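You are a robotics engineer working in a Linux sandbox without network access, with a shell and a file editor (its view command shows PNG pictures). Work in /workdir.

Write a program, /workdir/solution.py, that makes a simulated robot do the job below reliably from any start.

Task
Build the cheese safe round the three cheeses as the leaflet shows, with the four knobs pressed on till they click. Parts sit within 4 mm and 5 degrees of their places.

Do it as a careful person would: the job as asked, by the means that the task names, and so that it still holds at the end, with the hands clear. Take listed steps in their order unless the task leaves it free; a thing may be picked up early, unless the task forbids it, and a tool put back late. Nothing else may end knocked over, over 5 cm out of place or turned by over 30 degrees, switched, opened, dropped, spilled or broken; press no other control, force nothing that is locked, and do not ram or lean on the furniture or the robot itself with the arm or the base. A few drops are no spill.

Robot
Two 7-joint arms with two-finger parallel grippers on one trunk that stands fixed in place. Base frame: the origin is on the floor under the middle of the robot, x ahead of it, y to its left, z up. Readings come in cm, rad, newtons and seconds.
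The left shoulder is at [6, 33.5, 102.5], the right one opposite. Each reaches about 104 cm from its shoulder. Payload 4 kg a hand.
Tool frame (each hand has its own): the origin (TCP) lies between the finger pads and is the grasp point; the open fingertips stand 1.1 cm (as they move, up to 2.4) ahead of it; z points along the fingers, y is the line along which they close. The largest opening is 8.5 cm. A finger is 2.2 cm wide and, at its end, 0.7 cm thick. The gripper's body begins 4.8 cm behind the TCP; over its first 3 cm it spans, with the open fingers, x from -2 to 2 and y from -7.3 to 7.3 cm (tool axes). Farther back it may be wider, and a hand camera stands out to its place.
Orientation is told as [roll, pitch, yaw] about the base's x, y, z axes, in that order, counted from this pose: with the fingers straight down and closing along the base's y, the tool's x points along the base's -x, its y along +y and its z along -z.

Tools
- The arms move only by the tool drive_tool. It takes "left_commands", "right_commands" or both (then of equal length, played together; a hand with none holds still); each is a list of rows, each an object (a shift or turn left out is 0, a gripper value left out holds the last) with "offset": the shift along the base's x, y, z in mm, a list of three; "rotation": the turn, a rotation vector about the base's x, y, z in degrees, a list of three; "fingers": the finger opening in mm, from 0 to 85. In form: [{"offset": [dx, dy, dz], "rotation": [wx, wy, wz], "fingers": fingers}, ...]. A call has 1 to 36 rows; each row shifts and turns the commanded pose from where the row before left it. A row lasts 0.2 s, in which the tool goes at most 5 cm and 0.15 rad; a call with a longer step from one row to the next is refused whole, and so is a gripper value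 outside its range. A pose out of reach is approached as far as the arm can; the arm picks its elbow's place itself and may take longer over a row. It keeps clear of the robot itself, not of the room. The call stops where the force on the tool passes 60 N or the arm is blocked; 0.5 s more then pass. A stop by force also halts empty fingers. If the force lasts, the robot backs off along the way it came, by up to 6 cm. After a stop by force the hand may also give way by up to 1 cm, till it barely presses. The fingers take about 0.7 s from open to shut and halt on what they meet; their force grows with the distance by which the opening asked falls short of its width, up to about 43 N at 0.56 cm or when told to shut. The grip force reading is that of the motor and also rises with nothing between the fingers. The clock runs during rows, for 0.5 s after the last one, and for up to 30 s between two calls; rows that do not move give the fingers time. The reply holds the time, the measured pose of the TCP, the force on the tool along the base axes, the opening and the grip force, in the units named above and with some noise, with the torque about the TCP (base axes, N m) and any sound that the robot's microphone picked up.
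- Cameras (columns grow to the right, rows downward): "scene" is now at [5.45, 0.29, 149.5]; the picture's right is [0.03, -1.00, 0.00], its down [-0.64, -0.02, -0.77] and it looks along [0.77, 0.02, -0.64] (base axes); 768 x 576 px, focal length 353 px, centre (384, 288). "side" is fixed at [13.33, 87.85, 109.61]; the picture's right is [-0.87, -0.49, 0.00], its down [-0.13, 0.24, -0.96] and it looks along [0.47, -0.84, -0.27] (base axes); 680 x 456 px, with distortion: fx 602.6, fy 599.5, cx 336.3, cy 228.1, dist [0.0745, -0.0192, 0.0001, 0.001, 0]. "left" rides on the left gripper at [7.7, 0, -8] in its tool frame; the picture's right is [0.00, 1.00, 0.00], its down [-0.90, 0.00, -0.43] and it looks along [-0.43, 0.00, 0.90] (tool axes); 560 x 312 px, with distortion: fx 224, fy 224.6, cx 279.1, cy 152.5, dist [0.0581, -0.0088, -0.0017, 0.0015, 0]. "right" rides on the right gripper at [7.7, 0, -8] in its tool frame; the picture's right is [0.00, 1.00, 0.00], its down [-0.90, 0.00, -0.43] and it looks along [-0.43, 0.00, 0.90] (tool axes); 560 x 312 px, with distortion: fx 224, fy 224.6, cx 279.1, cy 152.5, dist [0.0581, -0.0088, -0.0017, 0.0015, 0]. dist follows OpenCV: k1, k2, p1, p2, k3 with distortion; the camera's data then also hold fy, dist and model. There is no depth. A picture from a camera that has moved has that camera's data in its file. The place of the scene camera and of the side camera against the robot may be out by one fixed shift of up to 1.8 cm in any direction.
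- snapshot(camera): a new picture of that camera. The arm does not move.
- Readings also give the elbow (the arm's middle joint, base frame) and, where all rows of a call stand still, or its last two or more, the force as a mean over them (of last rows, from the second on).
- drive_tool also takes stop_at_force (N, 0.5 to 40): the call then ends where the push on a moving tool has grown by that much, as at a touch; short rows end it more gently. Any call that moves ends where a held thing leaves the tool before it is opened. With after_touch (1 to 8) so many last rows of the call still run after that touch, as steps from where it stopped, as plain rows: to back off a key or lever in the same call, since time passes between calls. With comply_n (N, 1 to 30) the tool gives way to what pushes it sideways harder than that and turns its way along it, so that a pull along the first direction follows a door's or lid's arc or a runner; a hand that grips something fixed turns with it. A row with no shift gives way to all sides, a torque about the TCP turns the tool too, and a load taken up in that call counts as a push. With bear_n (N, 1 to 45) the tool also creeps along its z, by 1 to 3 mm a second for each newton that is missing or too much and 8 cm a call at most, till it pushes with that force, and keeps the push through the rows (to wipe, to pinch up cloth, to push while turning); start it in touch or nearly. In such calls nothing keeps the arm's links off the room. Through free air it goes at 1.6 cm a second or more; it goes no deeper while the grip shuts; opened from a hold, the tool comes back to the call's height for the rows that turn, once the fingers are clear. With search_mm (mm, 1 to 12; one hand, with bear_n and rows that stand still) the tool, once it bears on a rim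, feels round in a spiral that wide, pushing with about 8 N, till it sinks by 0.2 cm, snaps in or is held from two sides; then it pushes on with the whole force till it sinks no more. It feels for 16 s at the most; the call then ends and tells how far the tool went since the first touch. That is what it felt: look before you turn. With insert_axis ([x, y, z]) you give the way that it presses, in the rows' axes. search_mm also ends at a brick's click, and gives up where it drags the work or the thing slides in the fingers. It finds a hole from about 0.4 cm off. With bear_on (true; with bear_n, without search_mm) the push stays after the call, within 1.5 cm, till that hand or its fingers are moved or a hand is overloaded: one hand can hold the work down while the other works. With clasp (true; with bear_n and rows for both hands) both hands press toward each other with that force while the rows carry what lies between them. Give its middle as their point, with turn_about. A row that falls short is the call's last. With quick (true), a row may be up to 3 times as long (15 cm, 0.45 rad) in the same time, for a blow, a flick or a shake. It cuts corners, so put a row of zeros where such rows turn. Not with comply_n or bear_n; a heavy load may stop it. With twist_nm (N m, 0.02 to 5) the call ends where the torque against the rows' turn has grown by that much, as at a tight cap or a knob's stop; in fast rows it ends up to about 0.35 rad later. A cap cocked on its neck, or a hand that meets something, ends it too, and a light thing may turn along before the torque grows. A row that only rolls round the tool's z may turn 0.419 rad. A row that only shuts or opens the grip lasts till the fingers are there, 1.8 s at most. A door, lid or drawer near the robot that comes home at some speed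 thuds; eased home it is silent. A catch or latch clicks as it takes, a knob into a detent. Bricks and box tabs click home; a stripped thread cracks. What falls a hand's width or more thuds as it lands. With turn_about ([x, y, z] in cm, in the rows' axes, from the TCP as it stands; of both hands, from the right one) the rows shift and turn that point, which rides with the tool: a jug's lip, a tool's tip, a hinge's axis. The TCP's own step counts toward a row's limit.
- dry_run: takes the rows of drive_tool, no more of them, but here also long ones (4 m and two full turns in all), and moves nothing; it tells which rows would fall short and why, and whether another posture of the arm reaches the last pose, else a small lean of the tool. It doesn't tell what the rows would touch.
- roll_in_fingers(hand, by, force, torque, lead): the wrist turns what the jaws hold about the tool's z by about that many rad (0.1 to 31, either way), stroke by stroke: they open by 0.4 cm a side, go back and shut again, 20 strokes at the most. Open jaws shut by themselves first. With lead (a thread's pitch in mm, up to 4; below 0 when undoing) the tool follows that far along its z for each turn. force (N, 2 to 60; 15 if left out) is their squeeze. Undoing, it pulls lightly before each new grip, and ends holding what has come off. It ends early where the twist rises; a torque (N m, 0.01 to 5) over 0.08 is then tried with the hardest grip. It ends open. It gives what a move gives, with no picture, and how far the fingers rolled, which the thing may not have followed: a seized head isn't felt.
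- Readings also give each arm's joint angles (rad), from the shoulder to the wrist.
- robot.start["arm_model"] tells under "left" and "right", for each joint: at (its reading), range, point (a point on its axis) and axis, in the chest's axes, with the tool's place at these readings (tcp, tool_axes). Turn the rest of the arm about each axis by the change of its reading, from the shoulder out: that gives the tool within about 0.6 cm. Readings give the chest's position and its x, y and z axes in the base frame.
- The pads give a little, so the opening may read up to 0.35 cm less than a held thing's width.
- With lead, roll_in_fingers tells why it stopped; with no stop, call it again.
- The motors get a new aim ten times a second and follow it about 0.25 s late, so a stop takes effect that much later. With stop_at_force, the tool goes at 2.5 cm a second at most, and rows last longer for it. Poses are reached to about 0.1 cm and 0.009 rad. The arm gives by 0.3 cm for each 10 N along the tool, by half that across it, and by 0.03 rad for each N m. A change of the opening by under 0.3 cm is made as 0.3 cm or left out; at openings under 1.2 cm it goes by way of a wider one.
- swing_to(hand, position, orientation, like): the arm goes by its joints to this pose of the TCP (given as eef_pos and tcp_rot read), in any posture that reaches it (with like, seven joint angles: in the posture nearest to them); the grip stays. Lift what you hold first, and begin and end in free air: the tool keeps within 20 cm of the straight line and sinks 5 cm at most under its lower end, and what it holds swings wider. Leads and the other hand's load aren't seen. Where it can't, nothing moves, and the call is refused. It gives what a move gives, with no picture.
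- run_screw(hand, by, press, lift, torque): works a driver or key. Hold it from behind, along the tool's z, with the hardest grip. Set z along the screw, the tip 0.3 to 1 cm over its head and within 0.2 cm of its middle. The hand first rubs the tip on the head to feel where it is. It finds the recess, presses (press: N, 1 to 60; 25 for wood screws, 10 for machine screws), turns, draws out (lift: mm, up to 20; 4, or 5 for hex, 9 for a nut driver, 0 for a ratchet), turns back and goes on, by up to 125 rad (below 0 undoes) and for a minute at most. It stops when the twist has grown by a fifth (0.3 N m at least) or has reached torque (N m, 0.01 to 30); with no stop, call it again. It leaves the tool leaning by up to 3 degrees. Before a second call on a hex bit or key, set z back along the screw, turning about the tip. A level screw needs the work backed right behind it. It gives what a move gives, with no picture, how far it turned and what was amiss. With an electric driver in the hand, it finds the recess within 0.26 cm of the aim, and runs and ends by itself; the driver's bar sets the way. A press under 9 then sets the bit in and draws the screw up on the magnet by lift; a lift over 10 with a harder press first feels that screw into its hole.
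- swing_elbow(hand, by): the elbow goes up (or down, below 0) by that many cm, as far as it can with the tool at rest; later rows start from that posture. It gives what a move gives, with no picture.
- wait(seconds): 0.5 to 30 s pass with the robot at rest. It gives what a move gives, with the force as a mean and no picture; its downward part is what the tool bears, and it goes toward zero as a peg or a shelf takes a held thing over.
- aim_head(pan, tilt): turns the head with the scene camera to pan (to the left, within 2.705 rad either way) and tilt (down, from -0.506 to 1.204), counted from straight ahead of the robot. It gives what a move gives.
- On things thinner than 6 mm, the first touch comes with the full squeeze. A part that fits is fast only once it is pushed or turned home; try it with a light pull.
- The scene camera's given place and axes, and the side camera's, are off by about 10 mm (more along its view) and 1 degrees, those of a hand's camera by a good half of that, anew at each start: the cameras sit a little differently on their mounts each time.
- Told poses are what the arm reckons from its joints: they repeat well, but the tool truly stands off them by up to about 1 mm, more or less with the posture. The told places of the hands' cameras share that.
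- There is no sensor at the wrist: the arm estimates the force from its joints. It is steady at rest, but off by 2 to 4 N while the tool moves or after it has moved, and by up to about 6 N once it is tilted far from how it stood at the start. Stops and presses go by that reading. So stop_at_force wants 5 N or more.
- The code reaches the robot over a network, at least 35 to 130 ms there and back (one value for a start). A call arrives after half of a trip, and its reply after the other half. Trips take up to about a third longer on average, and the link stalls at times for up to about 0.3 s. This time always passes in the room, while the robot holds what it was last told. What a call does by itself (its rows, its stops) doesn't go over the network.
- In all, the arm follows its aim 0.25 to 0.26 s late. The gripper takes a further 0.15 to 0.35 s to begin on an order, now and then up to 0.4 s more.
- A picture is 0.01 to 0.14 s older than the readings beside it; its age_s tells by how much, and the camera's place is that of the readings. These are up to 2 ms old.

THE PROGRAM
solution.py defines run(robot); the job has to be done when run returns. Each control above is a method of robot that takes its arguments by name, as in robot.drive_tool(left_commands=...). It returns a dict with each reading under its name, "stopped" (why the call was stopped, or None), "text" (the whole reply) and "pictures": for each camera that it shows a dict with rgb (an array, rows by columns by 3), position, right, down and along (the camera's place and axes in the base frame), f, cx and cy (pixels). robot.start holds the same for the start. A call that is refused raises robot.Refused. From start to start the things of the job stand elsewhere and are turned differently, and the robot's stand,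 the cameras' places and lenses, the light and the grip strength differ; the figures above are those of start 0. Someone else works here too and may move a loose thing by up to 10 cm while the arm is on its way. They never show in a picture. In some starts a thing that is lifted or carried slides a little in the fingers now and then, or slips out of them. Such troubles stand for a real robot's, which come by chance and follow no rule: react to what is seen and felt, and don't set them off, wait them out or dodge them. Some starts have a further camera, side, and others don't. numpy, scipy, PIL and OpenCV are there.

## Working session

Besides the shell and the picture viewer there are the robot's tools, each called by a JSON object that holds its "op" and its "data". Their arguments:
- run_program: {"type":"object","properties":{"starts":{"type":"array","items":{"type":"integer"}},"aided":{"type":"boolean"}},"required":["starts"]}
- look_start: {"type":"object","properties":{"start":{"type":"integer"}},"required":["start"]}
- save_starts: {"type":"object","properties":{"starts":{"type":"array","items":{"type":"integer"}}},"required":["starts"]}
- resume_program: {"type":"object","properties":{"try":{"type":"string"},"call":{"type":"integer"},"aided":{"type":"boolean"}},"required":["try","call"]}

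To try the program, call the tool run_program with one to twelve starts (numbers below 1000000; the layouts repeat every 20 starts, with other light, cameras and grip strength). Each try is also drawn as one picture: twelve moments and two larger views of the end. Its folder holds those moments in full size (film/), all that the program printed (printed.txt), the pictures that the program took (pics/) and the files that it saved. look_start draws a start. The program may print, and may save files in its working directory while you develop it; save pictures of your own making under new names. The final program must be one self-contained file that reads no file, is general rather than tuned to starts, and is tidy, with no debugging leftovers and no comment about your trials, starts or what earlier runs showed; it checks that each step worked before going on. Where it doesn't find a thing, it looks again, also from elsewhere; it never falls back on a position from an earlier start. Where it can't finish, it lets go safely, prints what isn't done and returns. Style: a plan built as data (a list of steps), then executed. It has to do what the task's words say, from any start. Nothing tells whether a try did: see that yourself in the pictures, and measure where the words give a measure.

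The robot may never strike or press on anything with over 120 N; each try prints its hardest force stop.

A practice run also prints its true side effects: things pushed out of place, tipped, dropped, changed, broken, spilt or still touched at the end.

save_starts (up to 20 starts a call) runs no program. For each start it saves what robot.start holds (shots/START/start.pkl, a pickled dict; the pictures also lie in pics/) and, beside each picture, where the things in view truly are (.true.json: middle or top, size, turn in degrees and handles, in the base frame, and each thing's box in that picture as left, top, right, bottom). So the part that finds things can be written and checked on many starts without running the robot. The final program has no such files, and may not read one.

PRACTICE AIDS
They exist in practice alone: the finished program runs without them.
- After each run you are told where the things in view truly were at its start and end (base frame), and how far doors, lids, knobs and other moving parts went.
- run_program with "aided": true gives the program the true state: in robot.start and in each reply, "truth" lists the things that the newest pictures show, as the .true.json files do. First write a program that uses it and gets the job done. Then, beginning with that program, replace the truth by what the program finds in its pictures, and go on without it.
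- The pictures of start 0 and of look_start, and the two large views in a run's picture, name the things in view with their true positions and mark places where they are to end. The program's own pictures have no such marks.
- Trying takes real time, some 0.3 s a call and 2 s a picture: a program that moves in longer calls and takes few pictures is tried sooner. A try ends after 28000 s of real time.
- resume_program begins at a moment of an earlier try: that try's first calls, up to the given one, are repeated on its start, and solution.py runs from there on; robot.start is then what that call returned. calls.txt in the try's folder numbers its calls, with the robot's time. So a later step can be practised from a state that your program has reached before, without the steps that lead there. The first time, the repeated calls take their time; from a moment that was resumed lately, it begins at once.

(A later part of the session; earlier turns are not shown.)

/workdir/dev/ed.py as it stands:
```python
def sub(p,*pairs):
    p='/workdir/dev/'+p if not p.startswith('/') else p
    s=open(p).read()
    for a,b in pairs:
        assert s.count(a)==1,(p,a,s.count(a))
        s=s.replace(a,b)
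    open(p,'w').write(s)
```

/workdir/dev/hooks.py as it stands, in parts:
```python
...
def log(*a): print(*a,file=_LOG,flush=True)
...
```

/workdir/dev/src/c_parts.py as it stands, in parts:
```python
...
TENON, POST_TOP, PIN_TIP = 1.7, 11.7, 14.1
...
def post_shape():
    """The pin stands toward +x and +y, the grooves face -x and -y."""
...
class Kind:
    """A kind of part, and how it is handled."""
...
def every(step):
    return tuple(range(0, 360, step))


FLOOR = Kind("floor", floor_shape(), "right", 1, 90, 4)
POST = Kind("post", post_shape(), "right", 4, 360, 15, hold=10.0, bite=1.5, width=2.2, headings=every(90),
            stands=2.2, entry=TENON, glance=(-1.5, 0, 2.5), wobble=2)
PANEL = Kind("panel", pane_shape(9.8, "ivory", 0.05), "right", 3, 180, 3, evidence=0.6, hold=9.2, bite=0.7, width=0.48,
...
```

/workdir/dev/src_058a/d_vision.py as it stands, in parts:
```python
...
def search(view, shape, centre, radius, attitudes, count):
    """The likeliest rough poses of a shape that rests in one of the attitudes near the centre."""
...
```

```bash
cd /workdir; cat dev/hooks.py; ls runs | tail -20; grep -n "post" runs/057_start200/log.txt | head -30
```

```text
# ======== development hooks (not part of the final program)
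import pickle, time, traceback, functools, inspect as _insp
_LOG=open('log.txt','w'); _SN=[]; _ST={'n':0,'step':'','truth':None,'job':None,'t0':time.time()}
np.set_printoptions(precision=2,suppress=True,linewidth=200)
def log(*a): print(*a,file=_LOG,flush=True)
def tilt_of(pose): return np.degrees(np.arccos(np.clip(abs(pose[2, 2]), 0, 1)))
def ps(T): return '(%.2f %.2f %.2f y%.1f t%.1f)'%(*T[:3,3],yaw_of(T),tilt_of(T))
def six(T): return '[%.2f %.2f %.2f | %.1f %.1f %.1f]'%(*T[:3,3],*rotation_vector(T))
_call=Link.call
def _c(self,tool,**a):
    r=_call(self,tool,**a); _ST['n']+=1
    if 'truth' in r: _ST['truth']=r['truth']
    for h,sg in(('left',1),('right',-1)):
        if sg*r[h+'_elbow'][1]>max(59,_ST.get('el'+h,0)+1): log('    ELBOW #%d'%_ST['n'],tool,r[h+'_elbow'],r[h+'_eef_pos'],np.degrees(r[h+'_tcp_rot']).round(),np.round(r[h+'_joint angles'],1))
        _ST['el'+h]=max(_ST.get('el'+h,0),sg*r[h+'_elbow'][1])
    extra={k:v for k,v in r.items() if k not in self.robot.start and 'allow a turn' not in k and 'mean force' not in k and k!='truth'}
    h=a.get('hand') or ('left' if 'left_commands' in a else 'right')
    rows=a.get(h+'_commands',[])
    if r['stopped'] or extra or tool in('swing_elbow','swing_to') or (tool=='drive_tool' and 'press' in _ST['step'] and r[h+'_force'][2]>6) or 'stop_at_force' in a or 'bear_n' in a or 0:
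        log('    #%d'%_ST['n'],'t%.0f'%r['clock'],h[0],{k:v for k,v in a.items() if 'commands' not in k} or rows[0].get('fingers',''),r[h+'_eef_pos'],'F',r[h+'_force'],'w',r[h+'_width'],r[h+'_grip_force'],str(r['stopped'] or '')[:150],str(extra or '')[:260])
    return r
Link.call=_c
_picture=Link.picture
def _p(self,camera):
    n=len(self.casts[camera]); p=_picture(self,camera); r={}; _ST['n']+=1
    if n==6 or n==0: log('  cast',camera,np.median(self.casts[camera],0))
    q=dict(p,rgb=p['rgb'].round().astype(np.uint8)); job=_ST['job']
    q.update(cam=camera,name=_ST['step'],truth=r.get('truth'),last={k:v for k,v in self.readings.items() if k not in('pictures','truth','text')},
             mount=job.arms[camera].mount if camera in job.arms else None,floor=job.floor,rack=job.rack,call=_ST['n'],
             loose=[(x.kind.name,x.pose) for x in job.loose],built=[(x.kind.name,x.pose) for x in job.built.values()])
    _SN.append(q); _ST['pic']=len(_SN)-1
    if r.get('truth'): _ST['truth']=r['truth']
    return p
Link.picture=_p
_fit=fit
def fit(*a,**k):
    s=_fit(*a,**k); _ST.setdefault('fits',[]).append(s); return s
def _wrap(cls,name,after):
    f=getattr(cls,name)
    @functools.wraps(f)
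    def g(self,*a,**k):
        _ST['fits']=[]; r=f(self,*a,**k); after(self,r,*a,**k); return r
    setattr(cls,name,g)
def _sup(): return ' '.join('%.2f'%s.support for s in sorted(_ST['fits'],key=lambda s:-s.support)[:5])
def _tr(name): return [(t['centre'],t['yaw'],t['tilt']) for t in (_ST['truth'] or []) if name in t['name']]
def _caller(): return [f.function for f in _insp.stack(0) if f.function in('recognise','approach','inspect','straddle','lower','survey')][:1]
_wrap(Job,'recognise',lambda s,r,view,kind,*a,**k: log('  p%d'%_ST['pic'],'recognise',kind.name,['%.0f,%.0f:%.2f'%(*x.pose[:2,3],x.support) for x in r]))
_wrap(Job,'take_stock',lambda s,r,side,*a: log('  stock',[x.kind.name+ps(x.kind.handle(x.pose))[:-6] for x in s.loose if x.kind.hand==side]))
def _part(s,r,view,part):
    c=_caller()
    if c==['approach']: log('  p%d'%_ST['pic'],'near',part.kind.name,*([six(inverse(part.kind.handle(part.pose))@part.kind.handle(r[0].pose)),'%.2f'%r[0].support,ps(r[0].pose)] if r else ['NONE',_sup()]))
    if c==['inspect']: log('  p%d'%_ST['pic'],'inspect',*([six(inverse(part.kind.handle(part.pose))@part.kind.handle(r[0].pose)),'%.2f'%r[0].support] if r else ['NONE',_sup()]))
_wrap(Job,'see_part',_part)
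_bf=best_fit
def best_fit(views,shape,poses,*a):
    r=_bf(views,shape,poses,*a)
    if len(views)>1: log('  p%d'%_ST['pic'],'twoview' if _caller()!=['survey'] else 'hypo',six(inverse(a[1])@r.pose@inverse(poses[0])@a[1] if a[1:] else inverse(poses[0])@r.pose),'%.2f'%r.support,ps(r.pose),*(['last %.2f'%_fit(views[-1:],shape,r.pose,a[0]/3).support] if a[1:] else []))
    return r
_wrap(Job,'see_safe',lambda s,r,*a,**k: log('  p%d'%_ST['pic'],'safe',bool(r),ps(s.floor),_sup(),_tr('floor')))
def _held(s,r,views):
    _SN[-1]['held']=(s.kind.name,s.in_hand,r); _SN[-1]['grasp']=(s.as_taken,_caller())
    pads=shift(z=pad_reach(s.kind.width)-s.kind.bite)
    log('  p%d'%_ST['pic'],'held',six(inverse(pads)@r@inverse(s.in_hand)@pads),'%.2f'%_ST['fits'][0].support,'%.2f'%max(x.support for x in _ST['fits']),*(['2VIEWS'] if len(views)>1 else []),*(['entered'] if _caller()==['lower'] else []))
_wrap(Grasp,'seen_in',_held)
def _side(s,r,view,tool):
    _SN[-1]['side']=(s.kind.name,s.in_hand,r,tool,s.as_taken); b=best(_ST['fits']); pads=tool@s.pads
    log('  p%d'%_ST['pic'],'side',six(inverse(pads)@b.pose@inverse(tool@s.in_hand)@pads),_sup(),'->',six(inverse(s.pads)@r@inverse(s.as_taken)@s.pads))
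_wrap(Grasp,'seen_from_side',_side)
_wrap(Job,'in_grooves',lambda s,r,g: log('  p%d'%_ST['pic'],'grooves',r,six(inverse(s.floor@g.seat)@s.arms['right'].pose@g.in_hand)))
_wrap(Job,'see_attitude',lambda s,r,k: log('  p%d'%_ST['pic'],'SURVEY',[({UPTURNED_KNOB:'upturned',LYING_KNOB:'lying',KNOB:'upright'}.get(p.kind),ps(p.pose)) for p in [r] if p],_tr('knob')))
_wrap(Job,'find_lying_post',lambda s,r: log('  p%d'%_ST['pic'],'LYING',[ps(p.pose)+' slope %.1f'%slope_of(p.pose) for p in s.loose if p.kind is LYING_POST]))
_tw=toward_wax
def toward_wax(view,pose):
    r=_tw(view,pose); eye=apply(inverse(pose),view.eye); sd=np.sign(eye[0]); end=np.array([(2.3*sd,y,z) for y in(-.6,.6) for z in(1.1,1.5)]); si=eye-end.mean(0)
    t=sample(view.tones,view.project(apply(pose,end))[None])[0].mean(0)
    log('  p%d'%_ST['pic'],'WAX px %.1f tone %.2f'%(2.6*view.focal[0]*sd*si[0]/(si@si),t[0]-t[1]),None if r is None else ps(r),_tr('gouda')); return r
_wrap(Job,'put_down',lambda s,r,g,place,**k: log('  PUTDOWN',ps(place)))
_wrap(Job,'see_rack',lambda s,r,v: log('  p%d'%_ST['pic'],'rack',ps(s.rack),_sup()))
_wrap(Job,'pull_floor',lambda s,r,way: log('  pulled',way,ps(s.floor)))
_wrap(Job,'choose',lambda s,r,*a: log('  choose',ps(r.part.pose),'pick h%.0f lean %.0f pitch %.0f -> h%.0f cost %.1f '%(heading_of(r.tool),tilt_of(r.grip),r.pitch,heading_of(s.floor@r.seat@r.grip),r.cost)+r.purpose))
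def _slip(s,r,g,arm):
    log('  SLIP',g.name,'tool',ps(arm.pose),'picked',ps(g.part.pose)); s.link.picture(arm.side); log('  TRUTH',_tr(g.part.kind.name))
_wrap(Job,'note_slip',_slip)
_wrap(Job,'hints',lambda s,r,*a: log('  p%d'%_ST['pic'],'hints',['%s %.0f,%.0f:%.2f'%(k.name,*x.pose[:2,3],x.support) for k,x in r[:14]]))
_sq=Arm.squeeze
def _q(self,o):
    f=_sq(self,o); log('    squeeze #%d %.3f -> w %.2f F %.1f'%(_ST['n'],o,self.reading('width'),f),self.reading('eef_pos')); return f
Arm.squeeze=_q
_set=Arm.settle
def _s(self,goal,point,*a):
    n=_ST['n']; _set(self,goal,point,*a); _ST['n']-n>4 and log('    settle',_ST['n']-n,(apply(self.pose,point)-apply(goal,point)),'J',np.round(self.reading('joint angles'),1))
Arm.settle=_s
_cal=calibrate
def calibrate(*a):
    r=_cal(*a); log('  calibrate',six(r[0]),ps(r[1]),'%.3f'%r[2]); return r
_init=Job.__init__
_STATES=[]
def _i(self,robot):
    st=_ST.get('resume')
    if st: robot.start['arm_model']=st['model']
    _init(self,robot); _ST['job']=self
    if st:
        K={k.name:k for k in PARTS}; _ST['n']=st['n']; self.floor=st['floor']
        self.loose=[Part(K[n],T) for n,T in st['loose']]; self.built={n:Part(SEATS[n][0],T) for n,T in st['built'].items()}
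        self.loose=[p for p in self.loose if p.kind.name not in _ST.get('forget',())]
        for h in self.arms: self.arms[h].mount=st['mount'][h]
        self.link.casts=st.get('casts',self.link.casts)
        self.vacant=dict(st.get('vacant') or _ST.get('vacant',{})); self.knob_fell=st.get('fell',False); self.rack=st.get('rack',_ST.get('rack'))
        for p in self.loose: p.unsure=p.kind is GOUDA or p.kind is KNOB and (self.knob_fell or _ST.get('unsure',False))
        PLAN[:]=PLAN[[s.what for s in PLAN].index(st['what']):]
Job.__init__=_i
def _step(st):
    def act(job,*a):
        _STATES.append(dict(casts=copy.deepcopy(job.link.casts),what=st.what,n=_ST['n'],vacant=dict(job.vacant),rack=job.rack,fell=job.knob_fell,floor=job.floor,loose=[(x.kind.name,x.pose) for x in job.loose],built={n:x.pose for n,x in job.built.items()},mount={h:a.mount for h,a in job.arms.items()},model=job.link.robot.start['arm_model']))
        _ST['step']=st.what; log('== %s  (call %d, %.0f s real)'%(st.what,_ST['n'],time.time()-_ST['t0']))
        try: return getattr(Job,st.action.__name__)(job,*a)
        except Trouble as e: log('  TROUBLE',repr(e)); raise
    return Step(st.what,act,st.arguments)
PLAN=[_step(s) for s in PLAN]
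_run=run
def run(robot):
    try: _run(robot)
    except Exception as e: log(traceback.format_exc()); print('EXC',repr(e),_ST['step'])
    finally: pickle.dump(_SN,open('snaps.pkl','wb')); pickle.dump(_STATES,open('states.pkl','wb')); log('elbows',_ST.get('elleft'),_ST.get('elright'),'calls',_ST['n'],'real %.0f'%(time.time()-_ST['t0']))
051_start205
051_start206
051_start207
051_start208
051_start209
051_start210
051_start211
057_start1003
057_start1004
057_start200
057_start206
057_start208
057_start37
057_start406
057_start425
057_start455
057_start458
057_start464
057_start473
058_start1003
38:== find the posts, panels, door and knobs  (call 104, 130 s real)
39:  p21 hints ['knob 53,-37:0.90', 'post 60,-27:0.87', 'knob 53,-32:0.86', 'knob 54,-21:0.85', 'panel 66,-30:0.84', 'panel 74,-30:0.84', 'post 59,-37:0.81', 'panel 70,-30:0.81', 'post 59,-32:0.79', 'knob 53,-26:0.76', 'post 60,-21:0.74', 'door 78,-30:0.70', 'door 78,-30:0.69', 'panel 84,-1:0.53']
40:  p22 recognise post ['58,-26:0.87', '59,-21:0.82', '58,-31:0.82', '58,-36:0.78']
44:  p23 recognise post ['58,-26:0.85', '59,-20:0.79', '58,-36:0.75', '58,-31:0.72']
50:  stock ['post(58.42 -25.79 84.37 y-1.3', 'post(58.56 -20.56 84.29 y-91.1', 'post(58.23 -31.04 84.31 y-91.1', 'post(58.07 -36.26 84.33 y-1.4', 'knob(51.88 -35.98 75.48 y-0.0', 'knob(52.34 -20.33 75.50 y-0.0', 'knob(52.12 -30.79 75.50 y-0.0', 'panel(64.46 -28.58 83.62 y-1.8', 'panel(72.55 -28.84 83.66 y-1.9', 'panel(68.47 -28.71 83.67 y-1.8', 'knob(52.11 -25.55 75.47 y-0.0', 'door(77.09 -29.02 87.13 y-2.1']
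52:== stand the back left post  (call 120, 254 s real)
54:  p26 near post [0.10 -0.04 -0.04 | 0.0 0.0 -0.6] 0.89 (58.49 -25.77 74.33 y-1.9 t0.4)
66:== stand the back right post  (call 161, 307 s real)
68:  p31 near post [0.04 0.04 0.11 | 0.0 0.0 -1.2] 0.92 (58.59 -20.59 74.40 y-92.2 t0.1)
80:== stand the front left post  (call 196, 350 s real)
83:  p36 near post [-0.08 0.11 0.05 | 0.0 0.0 -1.2] 0.81 (58.28 -31.00 74.36 y-92.3 t0.4)
96:== stand the front right post  (call 236, 398 s real)
98:  p41 near post [0.10 0.12 -0.00 | 0.0 0.0 -1.1] 0.88 (58.15 -36.17 74.33 y-2.5 t0.2)
```

```bash
cd /workdir; python3 - <<'E'
import glob,re,numpy as np
near=[];ins=[];rec=[];two=[];last=[]
for f in glob.glob('runs/049*/log.txt')+glob.glob('runs/05[07]*/log.txt')+glob.glob('runs/04[48]*/log.txt'):
    step=''
    for l in open(f):
        if l.startswith('=='): step=l
        m=re.search(r'near post \[.*\] (\d\.\d\d)',l)
        if m: near.append((float(m.group(1)),f[5:-8]))
        m=re.search(r'inspect \[.*\] (\d\.\d\d)',l)
        if m and 'post' in step: ins.append((float(m.group(1)),f[5:-8]))
        m=re.search(r'twoview \[.*\] (\d\.\d\d).*last (\d\.\d\d)',l)
        if m and 'stand' in step: two.append((min(float(m.group(1)),float(m.group(2))+.1),f[5:-8]))
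        if 'recognise post' in l: rec+= [(float(x),f[5:-8]) for x in re.findall(r':(\d\.\d\d)',l)]
for n,a in (('near',near),('ins',ins),('rec',rec),('two',two)):
    a.sort(); print(n,len(a),a[:8],np.percentile([x[0] for x in a],[5,25,50]))
E
```

```text
near 221 [(0.58, '057_start1003'), (0.58, '057_start1003'), (0.59, '057_start1003'), (0.59, '057_start1003'), (0.59, '057_start1003'), (0.6, '057_start1003'), (0.61, '057_start1003'), (0.62, '057_start1003')] [0.66 0.81 0.84]
ins 208 [(0.59, '050_start140'), (0.62, '049_start123'), (0.63, '049_start127'), (0.65, '044_start46'), (0.66, '057_start37'), (0.67, '057_start406'), (0.68, '050_start135'), (0.69, '057_start206')] [0.72 0.8  0.83]
rec 560 [(0.42, '057_start1003'), (0.43, '057_start1003'), (0.43, '057_start1003'), (0.43, '057_start1003'), (0.43, '057_start1003'), (0.43, '057_start1003'), (0.43, '057_start1003'), (0.43, '057_start1003')] [0.49   0.6875 0.78  ]
two 213 [(0.27, '057_start1003'), (0.30000000000000004, '057_start1003'), (0.41000000000000003, '057_start1003'), (0.41000000000000003, '057_start1003'), (0.49, '057_start1003'), (0.71, '057_start37'), (0.73, '057_start208'), (0.74, '048_start105')] [0.74 0.8  0.83]
```

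```bash
cd /workdir; python3 - <<'E'
import glob,re,numpy as np
near=[];rec=[]
for f in glob.glob('runs/049*/log.txt')+glob.glob('runs/05[07]*/log.txt')+glob.glob('runs/04[48]*/log.txt'):
    if '1003' in f: continue
    n=0
    for l in open(f):
        m=re.search(r'near post \[.*\] (\d\.\d\d)',l)
        if m: near.append((float(m.group(1)),f[5:-8]))
        if 'recognise post' in l: rec+= [(float(x),f[5:-8]) for x in re.findall(r':(\d\.\d\d)',l)]
for n,a in (('near',near),('rec',rec)):
    a.sort(); print(n,len(a),a[:14],np.percentile([x[0] for x in a],[5,25,50]))
E
```

```text
near 204 [(0.66, '049_start120'), (0.69, '050_start140'), (0.74, '050_start135'), (0.75, '049_start123'), (0.75, '049_start127'), (0.75, '057_start37'), (0.76, '044_start54'), (0.76, '049_start132'), (0.76, '057_start37'), (0.77, '044_start46'), (0.77, '049_start120'), (0.77, '049_start123'), (0.77, '050_start142'), (0.78, '048_start100')] [0.77 0.82 0.85]
rec 445 [(0.47, '044_start54'), (0.48, '048_start116'), (0.49, '057_start1004'), (0.5, '050_start157'), (0.51, '049_start121'), (0.52, '044_start47'), (0.52, '044_start57'), (0.53, '049_start120'), (0.53, '050_start147'), (0.53, '050_start157'), (0.56, '044_start47'), (0.57, '044_start48'), (0.57, '044_start56'), (0.58, '044_start54')] [0.63 0.75 0.79]
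```

```bash
cd /workdir/dev; python3 - <<'E'
from ed import sub
sub('src/c_parts.py',('''POST = Kind("post", post_shape(), "right", 4, 360, 15, hold=10.0, bite=1.5, width=2.2, headings=every(90),
            stands=2.2, entry=TENON, glance=(-1.5, 0, 2.5), wobble=2)''','''POST = Kind("post", post_shape(), "right", 4, 360, 15, evidence=0.5, hold=10.0, bite=1.5, width=2.2,
            headings=every(90), stands=2.2, entry=TENON, glance=(-1.5, 0, 2.5), wobble=2)'''))
E
cd ..; python3 dev/build.py; cp -r dev/src dev/src_059
```

```text
2185 lines
```

{"op": "run_program", "data": {"starts": [1003,455,157,130,57,600,601,602,603,604,605,606]}}

```text
start 1003: the program ran to its end; ended at 1270 s after 910 calls; force stops 0; side effects: none; picture: runs/059_start1003/film.png
truly, at the start (base frame, cm): cheese safe floor middle [52.3, -6.6, 75.3], turned -86.0 degrees; grooved post middle [44.6, -28.3, 81.4], turned -79.0 degrees; grooved post middle [45.6, -33.4, 81.4], turned 11.0 degrees; grooved post middle [46.5, -38.6, 81.4], turned -79.0 degrees; grooved post middle [47.5, -43.7, 81.4], turned 11.0 degrees; gauze panel middle [52.0, -34.9, 79.3], turned -79.0 degrees; gauze panel middle [56.0, -34.1, 79.3], turned -79.0 degrees; gauze panel middle [59.9, -33.4, 79.3], turned -79.0 degrees; sliding gauze door middle [64.1, -32.6, 81.1], turned -79.0 degrees; small camembert middle [40.4, 35.5, 75.7], turned -7.0 degrees; blue cheese wedge middle [39.5, 27.7, 76.0], turned -7.0 degrees; waxed gouda block middle [38.7, 20.9, 75.7], turned -7.0 degrees; cheese safe roof middle [55.1, 26.4, 76.5], turned -97.0 degrees; brass knob middle [38.5, -29.5, 75.4], turned -79.0 degrees; brass knob middle [39.5, -34.6, 75.4], turned -79.0 degrees; brass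 knob middle [40.4, -39.7, 75.4], turned -79.0 degrees
truly, at the end (base frame, cm): cheese safe floor middle [52.3, -6.6, 75.3], turned -86.0 degrees; grooved post middle [60.0, -13.2, 81.9], turned -86.0 degrees; grooved post middle [58.9, 1.2, 81.9], turned 5.0 degrees; grooved post middle [45.7, -14.3, 81.9], turned -175.0 degrees; grooved post middle [44.6, 0.1, 81.9], turned 94.0 degrees; gauze panel middle [52.9, -13.7, 81.5], turned 4.0 degrees; gauze panel middle [59.5, -6.1, 81.5], turned -86.0 degrees; gauze panel middle [51.8, 0.6, 81.5], turned 4.0 degrees; sliding gauze door middle [45.2, -7.1, 83.3], turned -85.0 degrees; small camembert middle [54.5, -3.6, 77.9], turned -3.0 degrees; blue cheese wedge middle [55.0, -9.8, 78.2], turned 5.0 degrees; waxed gouda block middle [48.9, -6.9, 77.9], turned -86.0 degrees; cheese safe roof middle [52.3, -6.6, 88.7], turned -86.0 degrees; brass knob middle [59.5, 1.8, 88.9], turned -75.0 degrees; brass knob middle [60.7, -13.8, 88.9], turned -74.0 degrees; brass knob middle [43.9, 0.6, 88.9], turned -129.0 degrees
The cheese safe is built.

start 455: the program ran to its end; ended at 1174 s after 880 calls; force stops 0; side effects: none; picture: runs/059_start455/film.png
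truly, at the start (base frame, cm): cheese safe floor middle [62.3, 3.0, 75.3], turned -102.0 degrees; grooved post middle [55.9, -19.1, 81.4], turned -101.0 degrees; grooved post middle [54.9, -24.2, 81.4], turned -11.0 degrees; grooved post middle [53.9, -29.3, 81.4], turned -101.0 degrees; grooved post middle [52.9, -34.4, 81.4], turned -11.0 degrees; gauze panel middle [60.3, -27.9, 79.3], turned -101.0 degrees; gauze panel middle [64.3, -28.6, 79.3], turned -101.0 degrees; gauze panel middle [68.2, -29.4, 79.3], turned -101.0 degrees; sliding gauze door middle [72.4, -30.2, 81.1], turned -101.0 degrees; small camembert middle [52.2, 44.9, 75.7], turned -14.0 degrees; blue cheese wedge middle [50.3, 37.4, 76.0], turned -14.0 degrees; waxed gouda block middle [48.6, 30.7, 75.7], turned -14.0 degrees; cheese safe roof middle [65.6, 33.9, 76.5], turned -104.0 degrees; brass knob middle [49.8, -17.9, 75.4], turned -101.0 degrees; brass knob middle [48.8, -23.0, 75.4], turned -101.0 degrees; brass knob middle [47.8, -28.1, 75.4], turned -101.0 degrees
truly, at the end (base frame, cm): cheese safe floor middle [53.0, 5.0, 75.3], turned -102.0 degrees; grooved post middle [58.5, -3.5, 81.9], turned -102.0 degrees; grooved post middle [61.5, 10.6, 81.9], turned -12.0 degrees; grooved post middle [44.5, -0.5, 81.9], turned 168.0 degrees; grooved post middle [47.4, 13.5, 81.9], turned 78.0 degrees; gauze panel middle [54.4, 12.1, 81.5], turned -12.0 degrees; gauze panel middle [60.1, 3.6, 81.5], turned -102.0 degrees; gauze panel middle [51.5, -2.0, 81.5], turned -12.0 degrees; sliding gauze door middle [45.9, 6.5, 83.3], turned -102.0 degrees; small camembert middle [56.0, 7.3, 77.9], turned -26.0 degrees; blue cheese wedge middle [54.7, 1.2, 78.2], turned -11.0 degrees;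 waxed gouda block middle [49.7, 5.7, 77.9], turned -102.0 degrees; cheese safe roof middle [53.0, 5.0, 88.7], turned -102.0 degrees; brass knob middle [43.7, -1.0, 88.9], turned -53.0 degrees; brass knob middle [62.2, 11.1, 88.9], turned -24.0 degrees; brass knob middle [59.0, -4.2, 88.9], turned -114.0 degrees
The cheese safe is built.

start 157: the program ran to its end; ended at 1298 s after 893 calls; force stops 0; side effects: none; picture: runs/059_start157/film.png
truly, at the start (base frame, cm): cheese safe floor middle [48.8, -9.3, 75.3], turned -112.0 degrees; grooved post middle [39.5, -31.7, 81.4], turned -96.0 degrees; grooved post middle [38.9, -36.9, 81.4], turned -6.0 degrees; grooved post middle [38.3, -42.0, 81.4], turned -96.0 degrees; grooved post middle [37.8, -47.2, 81.4], turned -6.0 degrees; gauze panel middle [44.7, -40.1, 79.3], turned -96.0 degrees; gauze panel middle [48.7, -40.5, 79.3], turned -96.0 degrees; gauze panel middle [52.6, -41.0, 79.3], turned -96.0 degrees; sliding gauze door middle [56.9, -41.4, 81.1], turned -96.0 degrees; small camembert middle [33.4, 27.9, 75.7], turned -3.0 degrees; blue cheese wedge middle [33.0, 20.1, 76.0], turned -3.0 degrees; waxed gouda block middle [32.6, 13.2, 75.7], turned -3.0 degrees; cheese safe roof middle [48.7, 19.7, 76.5], turned -93.0 degrees; brass knob middle [33.3, -31.0, 75.4], turned -96.0 degrees; brass knob middle [32.7, -36.2, 75.4], turned -96.0 degrees; brass knob middle [32.2, -41.4, 75.4], turned -96.0 degrees
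truly, at the end (base frame, cm): cheese safe floor middle [48.8, -9.3, 75.3], turned -112.0 degrees; grooved post middle [52.8, -18.7, 81.9], turned -112.0 degrees; grooved post middle [58.2, -5.4, 81.9], turned -22.0 degrees; grooved post middle [39.4, -13.3, 81.9], turned 158.0 degrees; grooved post middle [44.8, 0.0, 81.9], turned 69.0 degrees; gauze panel middle [51.5, -2.6, 81.5], turned -22.0 degrees; gauze panel middle [55.6, -12.0, 81.5], turned -112.0 degrees; gauze panel middle [46.2, -16.0, 81.5], turned -22.0 degrees; sliding gauze door middle [42.2, -6.7, 83.3], turned -112.0 degrees; small camembert middle [52.1, -7.7, 77.9], turned 95.0 degrees; blue cheese wedge middle [49.7, -13.4, 78.2], turned -22.0 degrees; waxed gouda block middle [45.6, -8.1, 77.9], turned -112.0 degrees; cheese safe roof middle [48.8, -9.3, 88.7], turned -112.0 degrees; brass knob middle [38.7, -13.6, 88.9], turned -59.0 degrees; brass knob middle [59.0, -5.0, 88.9], turned -88.0 degrees; brass knob middle [53.1, -19.5, 88.9], turned -89.0 degrees
The cheese safe is built.

start 130: the program ran to its end; ended at 520 s after 340 calls; force stops 0; side effects: none; picture: runs/059_start130/film.png
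truly, at the start (base frame, cm): cheese safe floor middle [53.7, 5.8, 75.3], turned -88.0 degrees; grooved post middle [44.5, -18.0, 81.4], turned -95.0 degrees; grooved post middle [44.0, -23.1, 81.4], turned -5.0 degrees; grooved post middle [43.5, -28.3, 81.4], turned -95.0 degrees; grooved post middle [43.1, -33.5, 81.4], turned -5.0 degrees; gauze panel middle [49.8, -26.3, 79.3], turned -95.0 degrees; gauze panel middle [53.8, -26.6, 79.3], turned -95.0 degrees; gauze panel middle [57.8, -27.0, 79.3], turned -95.0 degrees; sliding gauze door middle [62.1, -27.4, 81.1], turned -95.0 degrees; small camembert middle [39.0, 45.3, 75.7], turned 0.0 degrees; blue cheese wedge middle [39.0, 37.5, 76.0], turned 0.0 degrees; waxed gouda block middle [39.0, 30.6, 75.7], turned 0.0 degrees; cheese safe roof middle [54.7, 38.0, 76.5], turned -90.0 degrees; brass knob middle [38.3, -17.4, 75.4], turned -95.0 degrees; brass knob middle [37.8, -22.6, 75.4], turned -95.0 degrees; brass knob middle [37.4, -27.8, 75.4], turned -95.0 degrees
truly, at the end (base frame, cm): cheese safe floor middle [53.7, 5.8, 75.3], turned -88.0 degrees; grooved post middle [55.3, 21.1, 76.0], turned 159.0 degrees; grooved post middle [61.1, -1.3, 81.9], turned -88.0 degrees; grooved post middle [60.7, 13.2, 81.9], turned 1.0 degrees; grooved post middle [46.3, 12.8, 81.9], turned 92.0 degrees; gauze panel middle [49.8, -26.3, 79.3], turned -95.0 degrees; gauze panel middle [53.8, -26.6, 79.3], turned -95.0 degrees; gauze panel middle [57.8, -27.0, 79.3], turned -95.0 degrees; sliding gauze door middle [62.1, -27.4, 81.1], turned -95.0 degrees; small camembert middle [39.0, 45.3, 75.7], turned 0.0 degrees; blue cheese wedge middle [39.0, 37.5, 76.0], turned 0.0 degrees; waxed gouda block middle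 [39.0, 30.6, 75.7], turned 0.0 degrees; cheese safe roof middle [54.7, 38.0, 76.5], turned -90.0 degrees; brass knob middle [38.3, -17.4, 75.4], turned -95.0 degrees; brass knob middle [37.8, -22.6, 75.4], turned -95.0 degrees; brass knob middle [37.4, -27.8, 75.4], turned -95.0 degrees
Stopped: there is no way to take the front right post to its place. Not done: stand the front right post; find the cheeses and the roof; set down the camembert; set down the blue cheese wedge; set down the gouda block; check the camembert; check the blue cheese wedge; slide in the left panel; slide in the back panel; slide in the right panel; put on the roof; slide in the door; press on the back left knob; press on the back right knob; press on the front left knob; press on the front right knob; take the hands clear

start 57: the program ran to its end; ended at 1210 s after 890 calls; force stops 0; side effects: none; picture: runs/059_start57/film.png
truly, at the start (base frame, cm): cheese safe floor middle [48.8, -9.3, 75.3], turned -112.0 degrees; grooved post middle [39.5, -31.7, 81.4], turned -96.0 degrees; grooved post middle [38.9, -36.9, 81.4], turned -6.0 degrees; grooved post middle [38.3, -42.0, 81.4], turned -96.0 degrees; grooved post middle [37.8, -47.2, 81.4], turned -6.0 degrees; gauze panel middle [44.7, -40.1, 79.3], turned -96.0 degrees; gauze panel middle [48.7, -40.5, 79.3], turned -96.0 degrees; gauze panel middle [52.6, -41.0, 79.3], turned -96.0 degrees; sliding gauze door middle [56.9, -41.4, 81.1], turned -96.0 degrees; small camembert middle [33.4, 27.9, 75.7], turned -3.0 degrees; blue cheese wedge middle [33.0, 20.1, 76.0], turned -3.0 degrees; waxed gouda block middle [32.6, 13.2, 75.7], turned -3.0 degrees; cheese safe roof middle [48.7, 19.7, 76.5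], turned -93.0 degrees; brass knob middle [33.3, -31.0, 75.4], turned -96.0 degrees; brass knob middle [32.7, -36.2, 75.4], turned -96.0 degrees; brass knob middle [32.2, -41.4, 75.4], turned -96.0 degrees
truly, at the end (base frame, cm): cheese safe floor middle [48.8, -9.4, 75.3], turned -112.0 degrees; grooved post middle [52.8, -18.7, 81.9], turned -111.0 degrees; grooved post middle [58.2, -5.4, 82.0], turned -22.0 degrees; grooved post middle [39.4, -13.3, 82.0], turned 157.0 degrees; grooved post middle [44.9, 0.1, 81.9], turned 68.0 degrees; gauze panel middle [51.5, -2.6, 81.5], turned -22.0 degrees; gauze panel middle [55.5, -12.0, 81.5], turned -112.0 degrees; gauze panel middle [46.0, -16.1, 81.5], turned -22.0 degrees; sliding gauze door middle [42.2, -6.6, 83.3], turned -112.0 degrees; small camembert middle [52.1, -7.7, 77.9], turned 95.0 degrees; blue cheese wedge middle [49.8, -13.5, 78.2], turned -22.0 degrees; waxed gouda block middle [45.7, -8.1, 77.9], turned -112.0 degrees; cheese safe roof middle [48.9, -9.3, 88.7], turned -112.0 degrees; brass knob middle [59.0, -5.0, 88.9], turned -89.0 degrees; brass knob middle [38.6, -13.6, 88.9], turned -59.0 degrees; brass knob middle [44.5, 0.8, 88.9], turned -29.0 degrees
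The cheese safe is built.

start 600: the program ran to its end; ended at 1269 s after 930 calls; force stops 0; side effects: none; picture: runs/059_start600/film.png
truly, at the start (base frame, cm): cheese safe floor middle [67.4, 3.0, 75.3], turned -104.0 degrees; grooved post middle [58.7, -20.6, 81.4], turned -92.0 degrees; grooved post middle [58.5, -25.8, 81.4], turned -2.0 degrees; grooved post middle [58.3, -31.0, 81.4], turned -92.0 degrees; grooved post middle [58.2, -36.2, 81.4], turned -2.0 degrees; gauze panel middle [64.5, -28.6, 79.3], turned -92.0 degrees; gauze panel middle [68.5, -28.7, 79.3], turned -92.0 degrees; gauze panel middle [72.5, -28.9, 79.3], turned -92.0 degrees; sliding gauze door middle [76.8, -29.0, 81.1], turned -92.0 degrees; small camembert middle [57.3, 48.2, 75.7], turned -12.0 degrees; blue cheese wedge middle [55.6, 40.5, 76.0], turned -12.0 degrees; waxed gouda block middle [54.2, 33.8, 75.7], turned -12.0 degrees; cheese safe roof middle [71.1, 37.8, 76.5], turned -102.0 degrees; brass knob middle [52.5, -20.4, 75.4], turned -92.0 degrees; brass knob middle [52.3, -25.6, 75.4], turned -92.0 degrees; brass knob middle [52.1, -30.8, 75.4], turned -92.0 degrees
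truly, at the end (base frame, cm): cheese safe floor middle [55.4, 5.5, 75.3], turned -102.0 degrees; grooved post middle [61.0, -3.1, 81.9], turned -102.0 degrees; grooved post middle [64.0, 11.0, 81.9], turned -12.0 degrees; grooved post middle [46.9, 0.0, 81.9], turned 168.0 degrees; grooved post middle [49.9, 14.0, 81.9], turned 78.0 degrees; gauze panel middle [56.9, 12.5, 81.5], turned -12.0 degrees; gauze panel middle [62.4, 4.0, 81.5], turned -102.0 degrees; gauze panel middle [54.0, -1.5, 81.5], turned -12.0 degrees; sliding gauze door middle [48.5, 7.0, 83.3], turned -102.0 degrees; small camembert middle [58.4, 7.7, 77.9], turned -24.0 degrees; blue cheese wedge middle [57.1, 1.6, 78.2], turned -12.0 degrees; waxed gouda block middle [52.1, 6.2, 77.9], turned -103.0 degrees; cheese safe roof middle [55.5, 5.5, 88.7], turned -102.0 degrees; brass knob middle [64.7, 11.5, 88.9], turned -166.0 degrees; brass knob middle [61.4, -3.8, 88.9], turned -104.0 degrees; brass knob middle [49.5, 14.7, 88.9], turned -164.0 degrees
The cheese safe is built.

start 601: the program ran to its end; ended at 1211 s after 887 calls; force stops 0; side effects: none; picture: runs/059_start601/film.png
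truly, at the start (base frame, cm): cheese safe floor middle [53.8, 2.2, 75.3], turned -65.0 degrees; grooved post middle [44.3, -24.8, 81.4], turned -91.0 degrees; grooved post middle [44.3, -30.0, 81.4], turned -1.0 degrees; grooved post middle [44.2, -35.2, 81.4], turned -91.0 degrees; grooved post middle [44.2, -40.4, 81.4], turned -1.0 degrees; gauze panel middle [50.4, -32.7, 79.3], turned -91.0 degrees; gauze panel middle [54.4, -32.7, 79.3], turned -91.0 degrees; gauze panel middle [58.4, -32.7, 79.3], turned -91.0 degrees; sliding gauze door middle [62.7, -32.8, 81.1], turned -91.0 degrees; small camembert middle [42.5, 41.6, 75.7], turned -4.0 degrees; blue cheese wedge middle [42.0, 33.8, 76.0], turned -4.0 degrees; waxed gouda block middle [41.5, 26.9, 75.7], turned -4.0 degrees; cheese safe roof middle [57.7, 33.3, 76.5], turned -94.0 degrees; brass knob middle [38.1, -24.7, 75.4], turned -91.0 degrees; brass knob middle [38.1, -29.9, 75.4], turned -91.0 degrees; brass knob middle [38.0, -35.1, 75.4], turned -91.0 degrees
truly, at the end (base frame, cm): cheese safe floor middle [52.3, 1.3, 75.3], turned -64.0 degrees; grooved post middle [55.7, 11.0, 81.9], turned 26.0 degrees; grooved post middle [42.7, 4.7, 82.0], turned 116.0 degrees; grooved post middle [61.9, -2.0, 81.9], turned -64.0 degrees; grooved post middle [48.9, -8.3, 81.9], turned -154.0 degrees; gauze panel middle [49.2, 7.9, 81.5], turned -154.0 degrees; gauze panel middle [58.8, 4.5, 81.5], turned -64.0 degrees; gauze panel middle [55.4, -5.1, 81.5], turned -154.0 degrees; sliding gauze door middle [45.9, -1.8, 83.3], turned -64.0 degrees; small camembert middle [53.3, 4.9, 77.9], turned -10.0 degrees; blue cheese wedge middle [55.9, -0.8, 78.2], turned 26.0 degrees; waxed gouda block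 middle [49.3, -0.2, 77.9], turned -64.0 degrees; cheese safe roof middle [52.3, 1.4, 88.7], turned -65.0 degrees; brass knob middle [55.9, 11.8, 88.9], turned -125.0 degrees; brass knob middle [62.7, -2.3, 88.9], turned -94.0 degrees; brass knob middle [41.9, 5.0, 88.9], turned -125.0 degrees
The cheese safe is built.

start 602: the program ran to its end; ended at 1291 s after 930 calls; force stops 0; side effects: none; picture: runs/059_start602/film.png
truly, at the start (base frame, cm): cheese safe floor middle [62.1, 5.4, 75.3], turned -89.0 degrees; grooved post middle [55.3, -21.0, 81.4], turned -90.0 degrees; grooved post middle [55.3, -26.2, 81.4], turned 0.0 degrees; grooved post middle [55.2, -31.4, 81.4], turned -90.0 degrees; grooved post middle [55.2, -36.6, 81.4], turned 0.0 degrees; gauze panel middle [61.3, -28.8, 79.3], turned -90.0 degrees; gauze panel middle [65.3, -28.8, 79.3], turned -90.0 degrees; gauze panel middle [69.3, -28.9, 79.3], turned -90.0 degrees; sliding gauze door middle [73.6, -28.9, 81.1], turned -90.0 degrees; small camembert middle [48.8, 42.6, 75.7], turned 15.0 degrees; blue cheese wedge middle [50.8, 35.1, 76.0], turned 15.0 degrees; waxed gouda block middle [52.5, 28.4, 75.7], turned 15.0 degrees; cheese safe roof middle [65.8, 39.5, 76.5], turned -75.0 degrees; brass knob middle [49.1, -21.0, 75.4], turned -90.0 degrees; brass knob middle [49.0, -26.2, 75.4], turned -90.0 degrees; brass knob middle [49.0, -31.4, 75.4], turned -90.0 degrees
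truly, at the end (base frame, cm): cheese safe floor middle [53.2, 5.4, 75.3], turned -89.0 degrees; grooved post middle [60.4, 12.7, 81.9], turned 0.0 degrees; grooved post middle [45.9, 12.6, 81.9], turned 91.0 degrees; grooved post middle [60.5, -1.7, 81.9], turned -89.0 degrees; grooved post middle [46.1, -1.8, 82.0], turned 180.0 degrees; gauze panel middle [53.2, 12.7, 81.5], turned -180.0 degrees; gauze panel middle [60.4, 5.5, 81.5], turned -89.0 degrees; gauze panel middle [53.3, -1.7, 81.5], turned -179.0 degrees; sliding gauze door middle [46.1, 5.4, 83.3], turned -89.0 degrees; small camembert middle [55.6, 8.3, 77.9], turned 15.0 degrees; blue cheese wedge middle [55.6, 2.1, 78.2], turned 1.0 degrees; waxed gouda block middle [49.7, 5.4, 77.9], turned -90.0 degrees; cheese safe roof middle [53.2, 5.5, 88.7], turned -89.0 degrees; brass knob middle [61.0, 13.3, 88.9], turned -180.0 degrees; brass knob middle [61.1, -2.3, 88.9], turned -100.0 degrees; brass knob middle [45.3, 13.2, 88.9], turned -158.0 degrees
The cheese safe is built.

start 603: the program ran to its end; ended at 1193 s after 879 calls; force stops 0; side effects: none; picture: runs/059_start603/film.png
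truly, at the start (base frame, cm): cheese safe floor middle [52.3, -6.6, 75.3], turned -86.0 degrees; grooved post middle [44.6, -28.3, 81.4], turned -79.0 degrees; grooved post middle [45.6, -33.4, 81.4], turned 11.0 degrees; grooved post middle [46.5, -38.6, 81.4], turned -79.0 degrees; grooved post middle [47.5, -43.7, 81.4], turned 11.0 degrees; gauze panel middle [52.0, -34.9, 79.3], turned -79.0 degrees; gauze panel middle [56.0, -34.1, 79.3], turned -79.0 degrees; gauze panel middle [59.9, -33.4, 79.3], turned -79.0 degrees; sliding gauze door middle [64.1, -32.6, 81.1], turned -79.0 degrees; small camembert middle [40.4, 35.5, 75.7], turned -7.0 degrees; blue cheese wedge middle [39.5, 27.7, 76.0], turned -7.0 degrees; waxed gouda block middle [38.7, 20.9, 75.7], turned -7.0 degrees; cheese safe roof middle [55.1, 26.4, 76.5], turned -97.0 degrees; brass knob middle [38.5, -29.5, 75.4], turned -79.0 degrees; brass knob middle [39.5, -34.6, 75.4], turned -79.0 degrees; brass knob middle [40.4, -39.7, 75.4], turned -79.0 degrees
truly, at the end (base frame, cm): cheese safe floor middle [52.3, -6.6, 75.3], turned -86.0 degrees; grooved post middle [60.0, -13.2, 81.9], turned -86.0 degrees; grooved post middle [58.9, 1.2, 81.9], turned 4.0 degrees; grooved post middle [45.7, -14.3, 81.9], turned -176.0 degrees; grooved post middle [44.6, 0.1, 81.9], turned 94.0 degrees; gauze panel middle [52.8, -13.7, 81.5], turned 4.0 degrees; gauze panel middle [51.8, 0.6, 81.5], turned 5.0 degrees; gauze panel middle [59.5, -6.0, 81.5], turned -86.0 degrees; sliding gauze door middle [45.1, -7.1, 83.3], turned -86.0 degrees; small camembert middle [54.5, -3.6, 77.9], turned -2.0 degrees; blue cheese wedge middle [55.0, -9.8, 78.2], turned 5.0 degrees; waxed gouda block middle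 [49.0, -6.8, 77.9], turned -85.0 degrees; cheese safe roof middle [52.3, -6.5, 88.7], turned -86.0 degrees; brass knob middle [59.5, 1.8, 88.9], turned -74.0 degrees; brass knob middle [60.6, -13.8, 88.9], turned -73.0 degrees; brass knob middle [43.9, 0.6, 88.9], turned -134.0 degrees
The cheese safe is built.

start 604: the program ran to its end; ended at 1228 s after 907 calls; force stops 0; side effects: none; picture: runs/059_start604/film.png
truly, at the start (base frame, cm): cheese safe floor middle [68.9, -6.2, 75.3], turned -88.0 degrees; grooved post middle [59.1, -27.3, 81.4], turned -97.0 degrees; grooved post middle [58.5, -32.5, 81.4], turned -7.0 degrees; grooved post middle [57.9, -37.6, 81.4], turned -97.0 degrees; grooved post middle [57.3, -42.8, 81.4], turned -7.0 degrees; gauze panel middle [64.2, -35.8, 79.3], turned -97.0 degrees; gauze panel middle [68.2, -36.2, 79.3], turned -97.0 degrees; gauze panel middle [72.2, -36.7, 79.3], turned -97.0 degrees; sliding gauze door middle [76.4, -37.2, 81.1], turned -97.0 degrees; small camembert middle [58.0, 35.5, 75.7], turned -19.0 degrees; blue cheese wedge middle [55.5, 28.1, 76.0], turned -19.0 degrees; waxed gouda block middle [53.3, 21.5, 75.7], turned -19.0 degrees; cheese safe roof middle [70.5, 23.5, 76.5], turned -109.0 degrees; brass knob middle [52.9, -26.6, 75.4], turned -97.0 degrees; brass knob middle [52.3, -31.8, 75.4], turned -97.0 degrees; brass knob middle [51.7, -36.9, 75.4], turned -97.0 degrees
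truly, at the end (base frame, cm): cheese safe floor middle [60.9, -6.3, 75.3], turned -89.0 degrees; grooved post middle [67.9, 1.1, 81.9], turned 1.0 degrees; grooved post middle [68.3, -13.3, 81.9], turned -88.0 degrees; grooved post middle [53.9, -13.7, 81.9], turned -179.0 degrees; grooved post middle [53.5, 0.7, 81.9], turned 91.0 degrees; gauze panel middle [60.8, 0.8, 81.5], turned -179.0 degrees; gauze panel middle [68.2, -6.1, 81.5], turned -89.0 degrees; gauze panel middle [61.1, -13.6, 81.5], turned -179.0 degrees; sliding gauze door middle [53.7, -6.5, 83.3], turned -88.0 degrees; small camembert middle [63.3, -3.5, 77.9], turned -17.0 degrees; blue cheese wedge middle [63.4, -9.7, 78.2], turned 2.0 degrees; waxed gouda block middle [57.5, -6.5, 77.9], turned -89.0 degrees; cheese safe roof middle [60.9, -6.3, 88.7], turned -88.0 degrees; brass knob middle [68.5, 1.7, 88.9], turned -95.0 degrees; brass knob middle [68.9, -13.9, 88.9], turned -96.0 degrees; brass knob middle [53.3, -14.3, 88.9], turned -36.0 degrees
The cheese safe is built.

start 605: the program ran to its end; ended at 1237 s after 923 calls; force stops 0; side effects: none; picture: runs/059_start605/film.png
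truly, at the start (base frame, cm): cheese safe floor middle [48.5, -1.0, 75.3], turned -94.0 degrees; grooved post middle [39.1, -23.6, 81.4], turned -80.0 degrees; grooved post middle [40.0, -28.8, 81.4], turned 10.0 degrees; grooved post middle [40.9, -33.9, 81.4], turned -80.0 degrees; grooved post middle [41.8, -39.0, 81.4], turned 10.0 degrees; gauze panel middle [46.5, -30.3, 79.3], turned -80.0 degrees; gauze panel middle [50.4, -29.6, 79.3], turned -80.0 degrees; gauze panel middle [54.3, -28.9, 79.3], turned -80.0 degrees; sliding gauze door middle [58.6, -28.1, 81.1], turned -80.0 degrees; small camembert middle [35.4, 39.6, 75.7], turned -10.0 degrees; blue cheese wedge middle [34.0, 31.9, 76.0], turned -10.0 degrees; waxed gouda block middle [32.8, 25.1, 75.7], turned -10.0 degrees; cheese safe roof middle [49.5, 29.7, 76.5], turned -100.0 degrees; brass knob middle [33.0, -24.7, 75.4], turned -80.0 degrees; brass knob middle [33.9, -29.8, 75.4], turned -80.0 degrees; brass knob middle [34.8, -35.0, 75.4], turned -80.0 degrees
truly, at the end (base frame, cm): cheese safe floor middle [48.5, -1.0, 75.3], turned -94.0 degrees; grooved post middle [55.1, -8.7, 81.9], turned -94.0 degrees; grooved post middle [56.2, 5.7, 81.9], turned -4.0 degrees; grooved post middle [40.8, -7.6, 81.9], turned 176.0 degrees; grooved post middle [41.8, 6.7, 81.9], turned 85.0 degrees; gauze panel middle [47.9, -8.2, 81.5], turned -4.0 degrees; gauze panel middle [55.7, -1.5, 81.5], turned -94.0 degrees; gauze panel middle [49.0, 6.1, 81.5], turned -4.0 degrees; sliding gauze door middle [41.3, -0.5, 83.3], turned -94.0 degrees; small camembert middle [51.1, 1.6, 77.9], turned -13.0 degrees; blue cheese wedge middle [50.6, -4.5, 78.2], turned -5.0 degrees; waxed gouda block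 middle [45.1, -0.8, 77.9], turned -94.0 degrees; cheese safe roof middle [48.5, -1.0, 88.7], turned -94.0 degrees; brass knob middle [41.3, 7.4, 88.9], turned -143.0 degrees; brass knob middle [40.1, -8.2, 88.9], turned -24.0 degrees; brass knob middle [56.8, 6.2, 88.9], turned -24.0 degrees
The cheese safe is built.

start 606: the program ran to its end; ended at 1248 s after 893 calls; force stops 0; side effects: none; picture: runs/059_start606/film.png
truly, at the start (base frame, cm): cheese safe floor middle [52.8, -7.8, 75.3], turned -82.0 degrees; grooved post middle [44.0, -37.8, 81.4], turned -72.0 degrees; grooved post middle [45.6, -42.8, 81.4], turned 18.0 degrees; grooved post middle [47.2, -47.7, 81.4], turned -72.0 degrees; grooved post middle [48.8, -52.7, 81.4], turned 18.0 degrees; gauze panel middle [52.2, -43.4, 79.3], turned -72.0 degrees; gauze panel middle [56.0, -42.2, 79.3], turned -72.0 degrees; gauze panel middle [59.8, -40.9, 79.3], turned -72.0 degrees; sliding gauze door middle [63.9, -39.6, 81.1], turned -72.0 degrees; small camembert middle [41.9, 27.9, 75.7], turned -3.0 degrees; blue cheese wedge middle [41.5, 20.1, 76.0], turned -3.0 degrees; waxed gouda block middle [41.1, 13.2, 75.7], turned -3.0 degrees; cheese safe roof middle [57.2, 19.7, 76.5], turned -93.0 degrees; brass knob middle [38.1, -39.7, 75.4], turned -72.0 degrees; brass knob middle [39.7, -44.7, 75.4], turned -72.0 degrees; brass knob middle [41.3, -49.6, 75.4], turned -72.0 degrees
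truly, at the end (base frame, cm): cheese safe floor middle [52.8, -7.8, 75.3], turned -82.0 degrees; grooved post middle [60.9, -14.0, 81.9], turned -82.0 degrees; grooved post middle [59.0, 0.3, 81.9], turned 8.0 degrees; grooved post middle [46.6, -15.9, 81.9], turned -173.0 degrees; grooved post middle [44.7, -1.7, 81.9], turned 98.0 degrees; gauze panel middle [60.0, -6.8, 81.5], turned -82.0 degrees; gauze panel middle [51.8, -0.7, 81.5], turned 8.0 degrees; gauze panel middle [53.7, -14.9, 81.5], turned 8.0 degrees; sliding gauze door middle [45.7, -8.8, 83.3], turned -82.0 degrees; small camembert middle [54.7, -4.6, 77.9], turned 5.0 degrees; blue cheese wedge middle [55.6, -10.9, 78.2], turned 8.0 degrees; waxed gouda block middle [49.4, -8.3, 77.9], turned -83.0 degrees; cheese safe roof middle [52.8, -7.8, 88.7], turned -82.0 degrees; brass knob middle [46.1, -16.6, 88.9], turned -65.0 degrees; brass knob middle [59.5, 1.0, 88.9], turned -65.0 degrees; brass knob middle [61.6, -14.5, 88.9], turned -65.0 degrees
The cheese safe is built.
```

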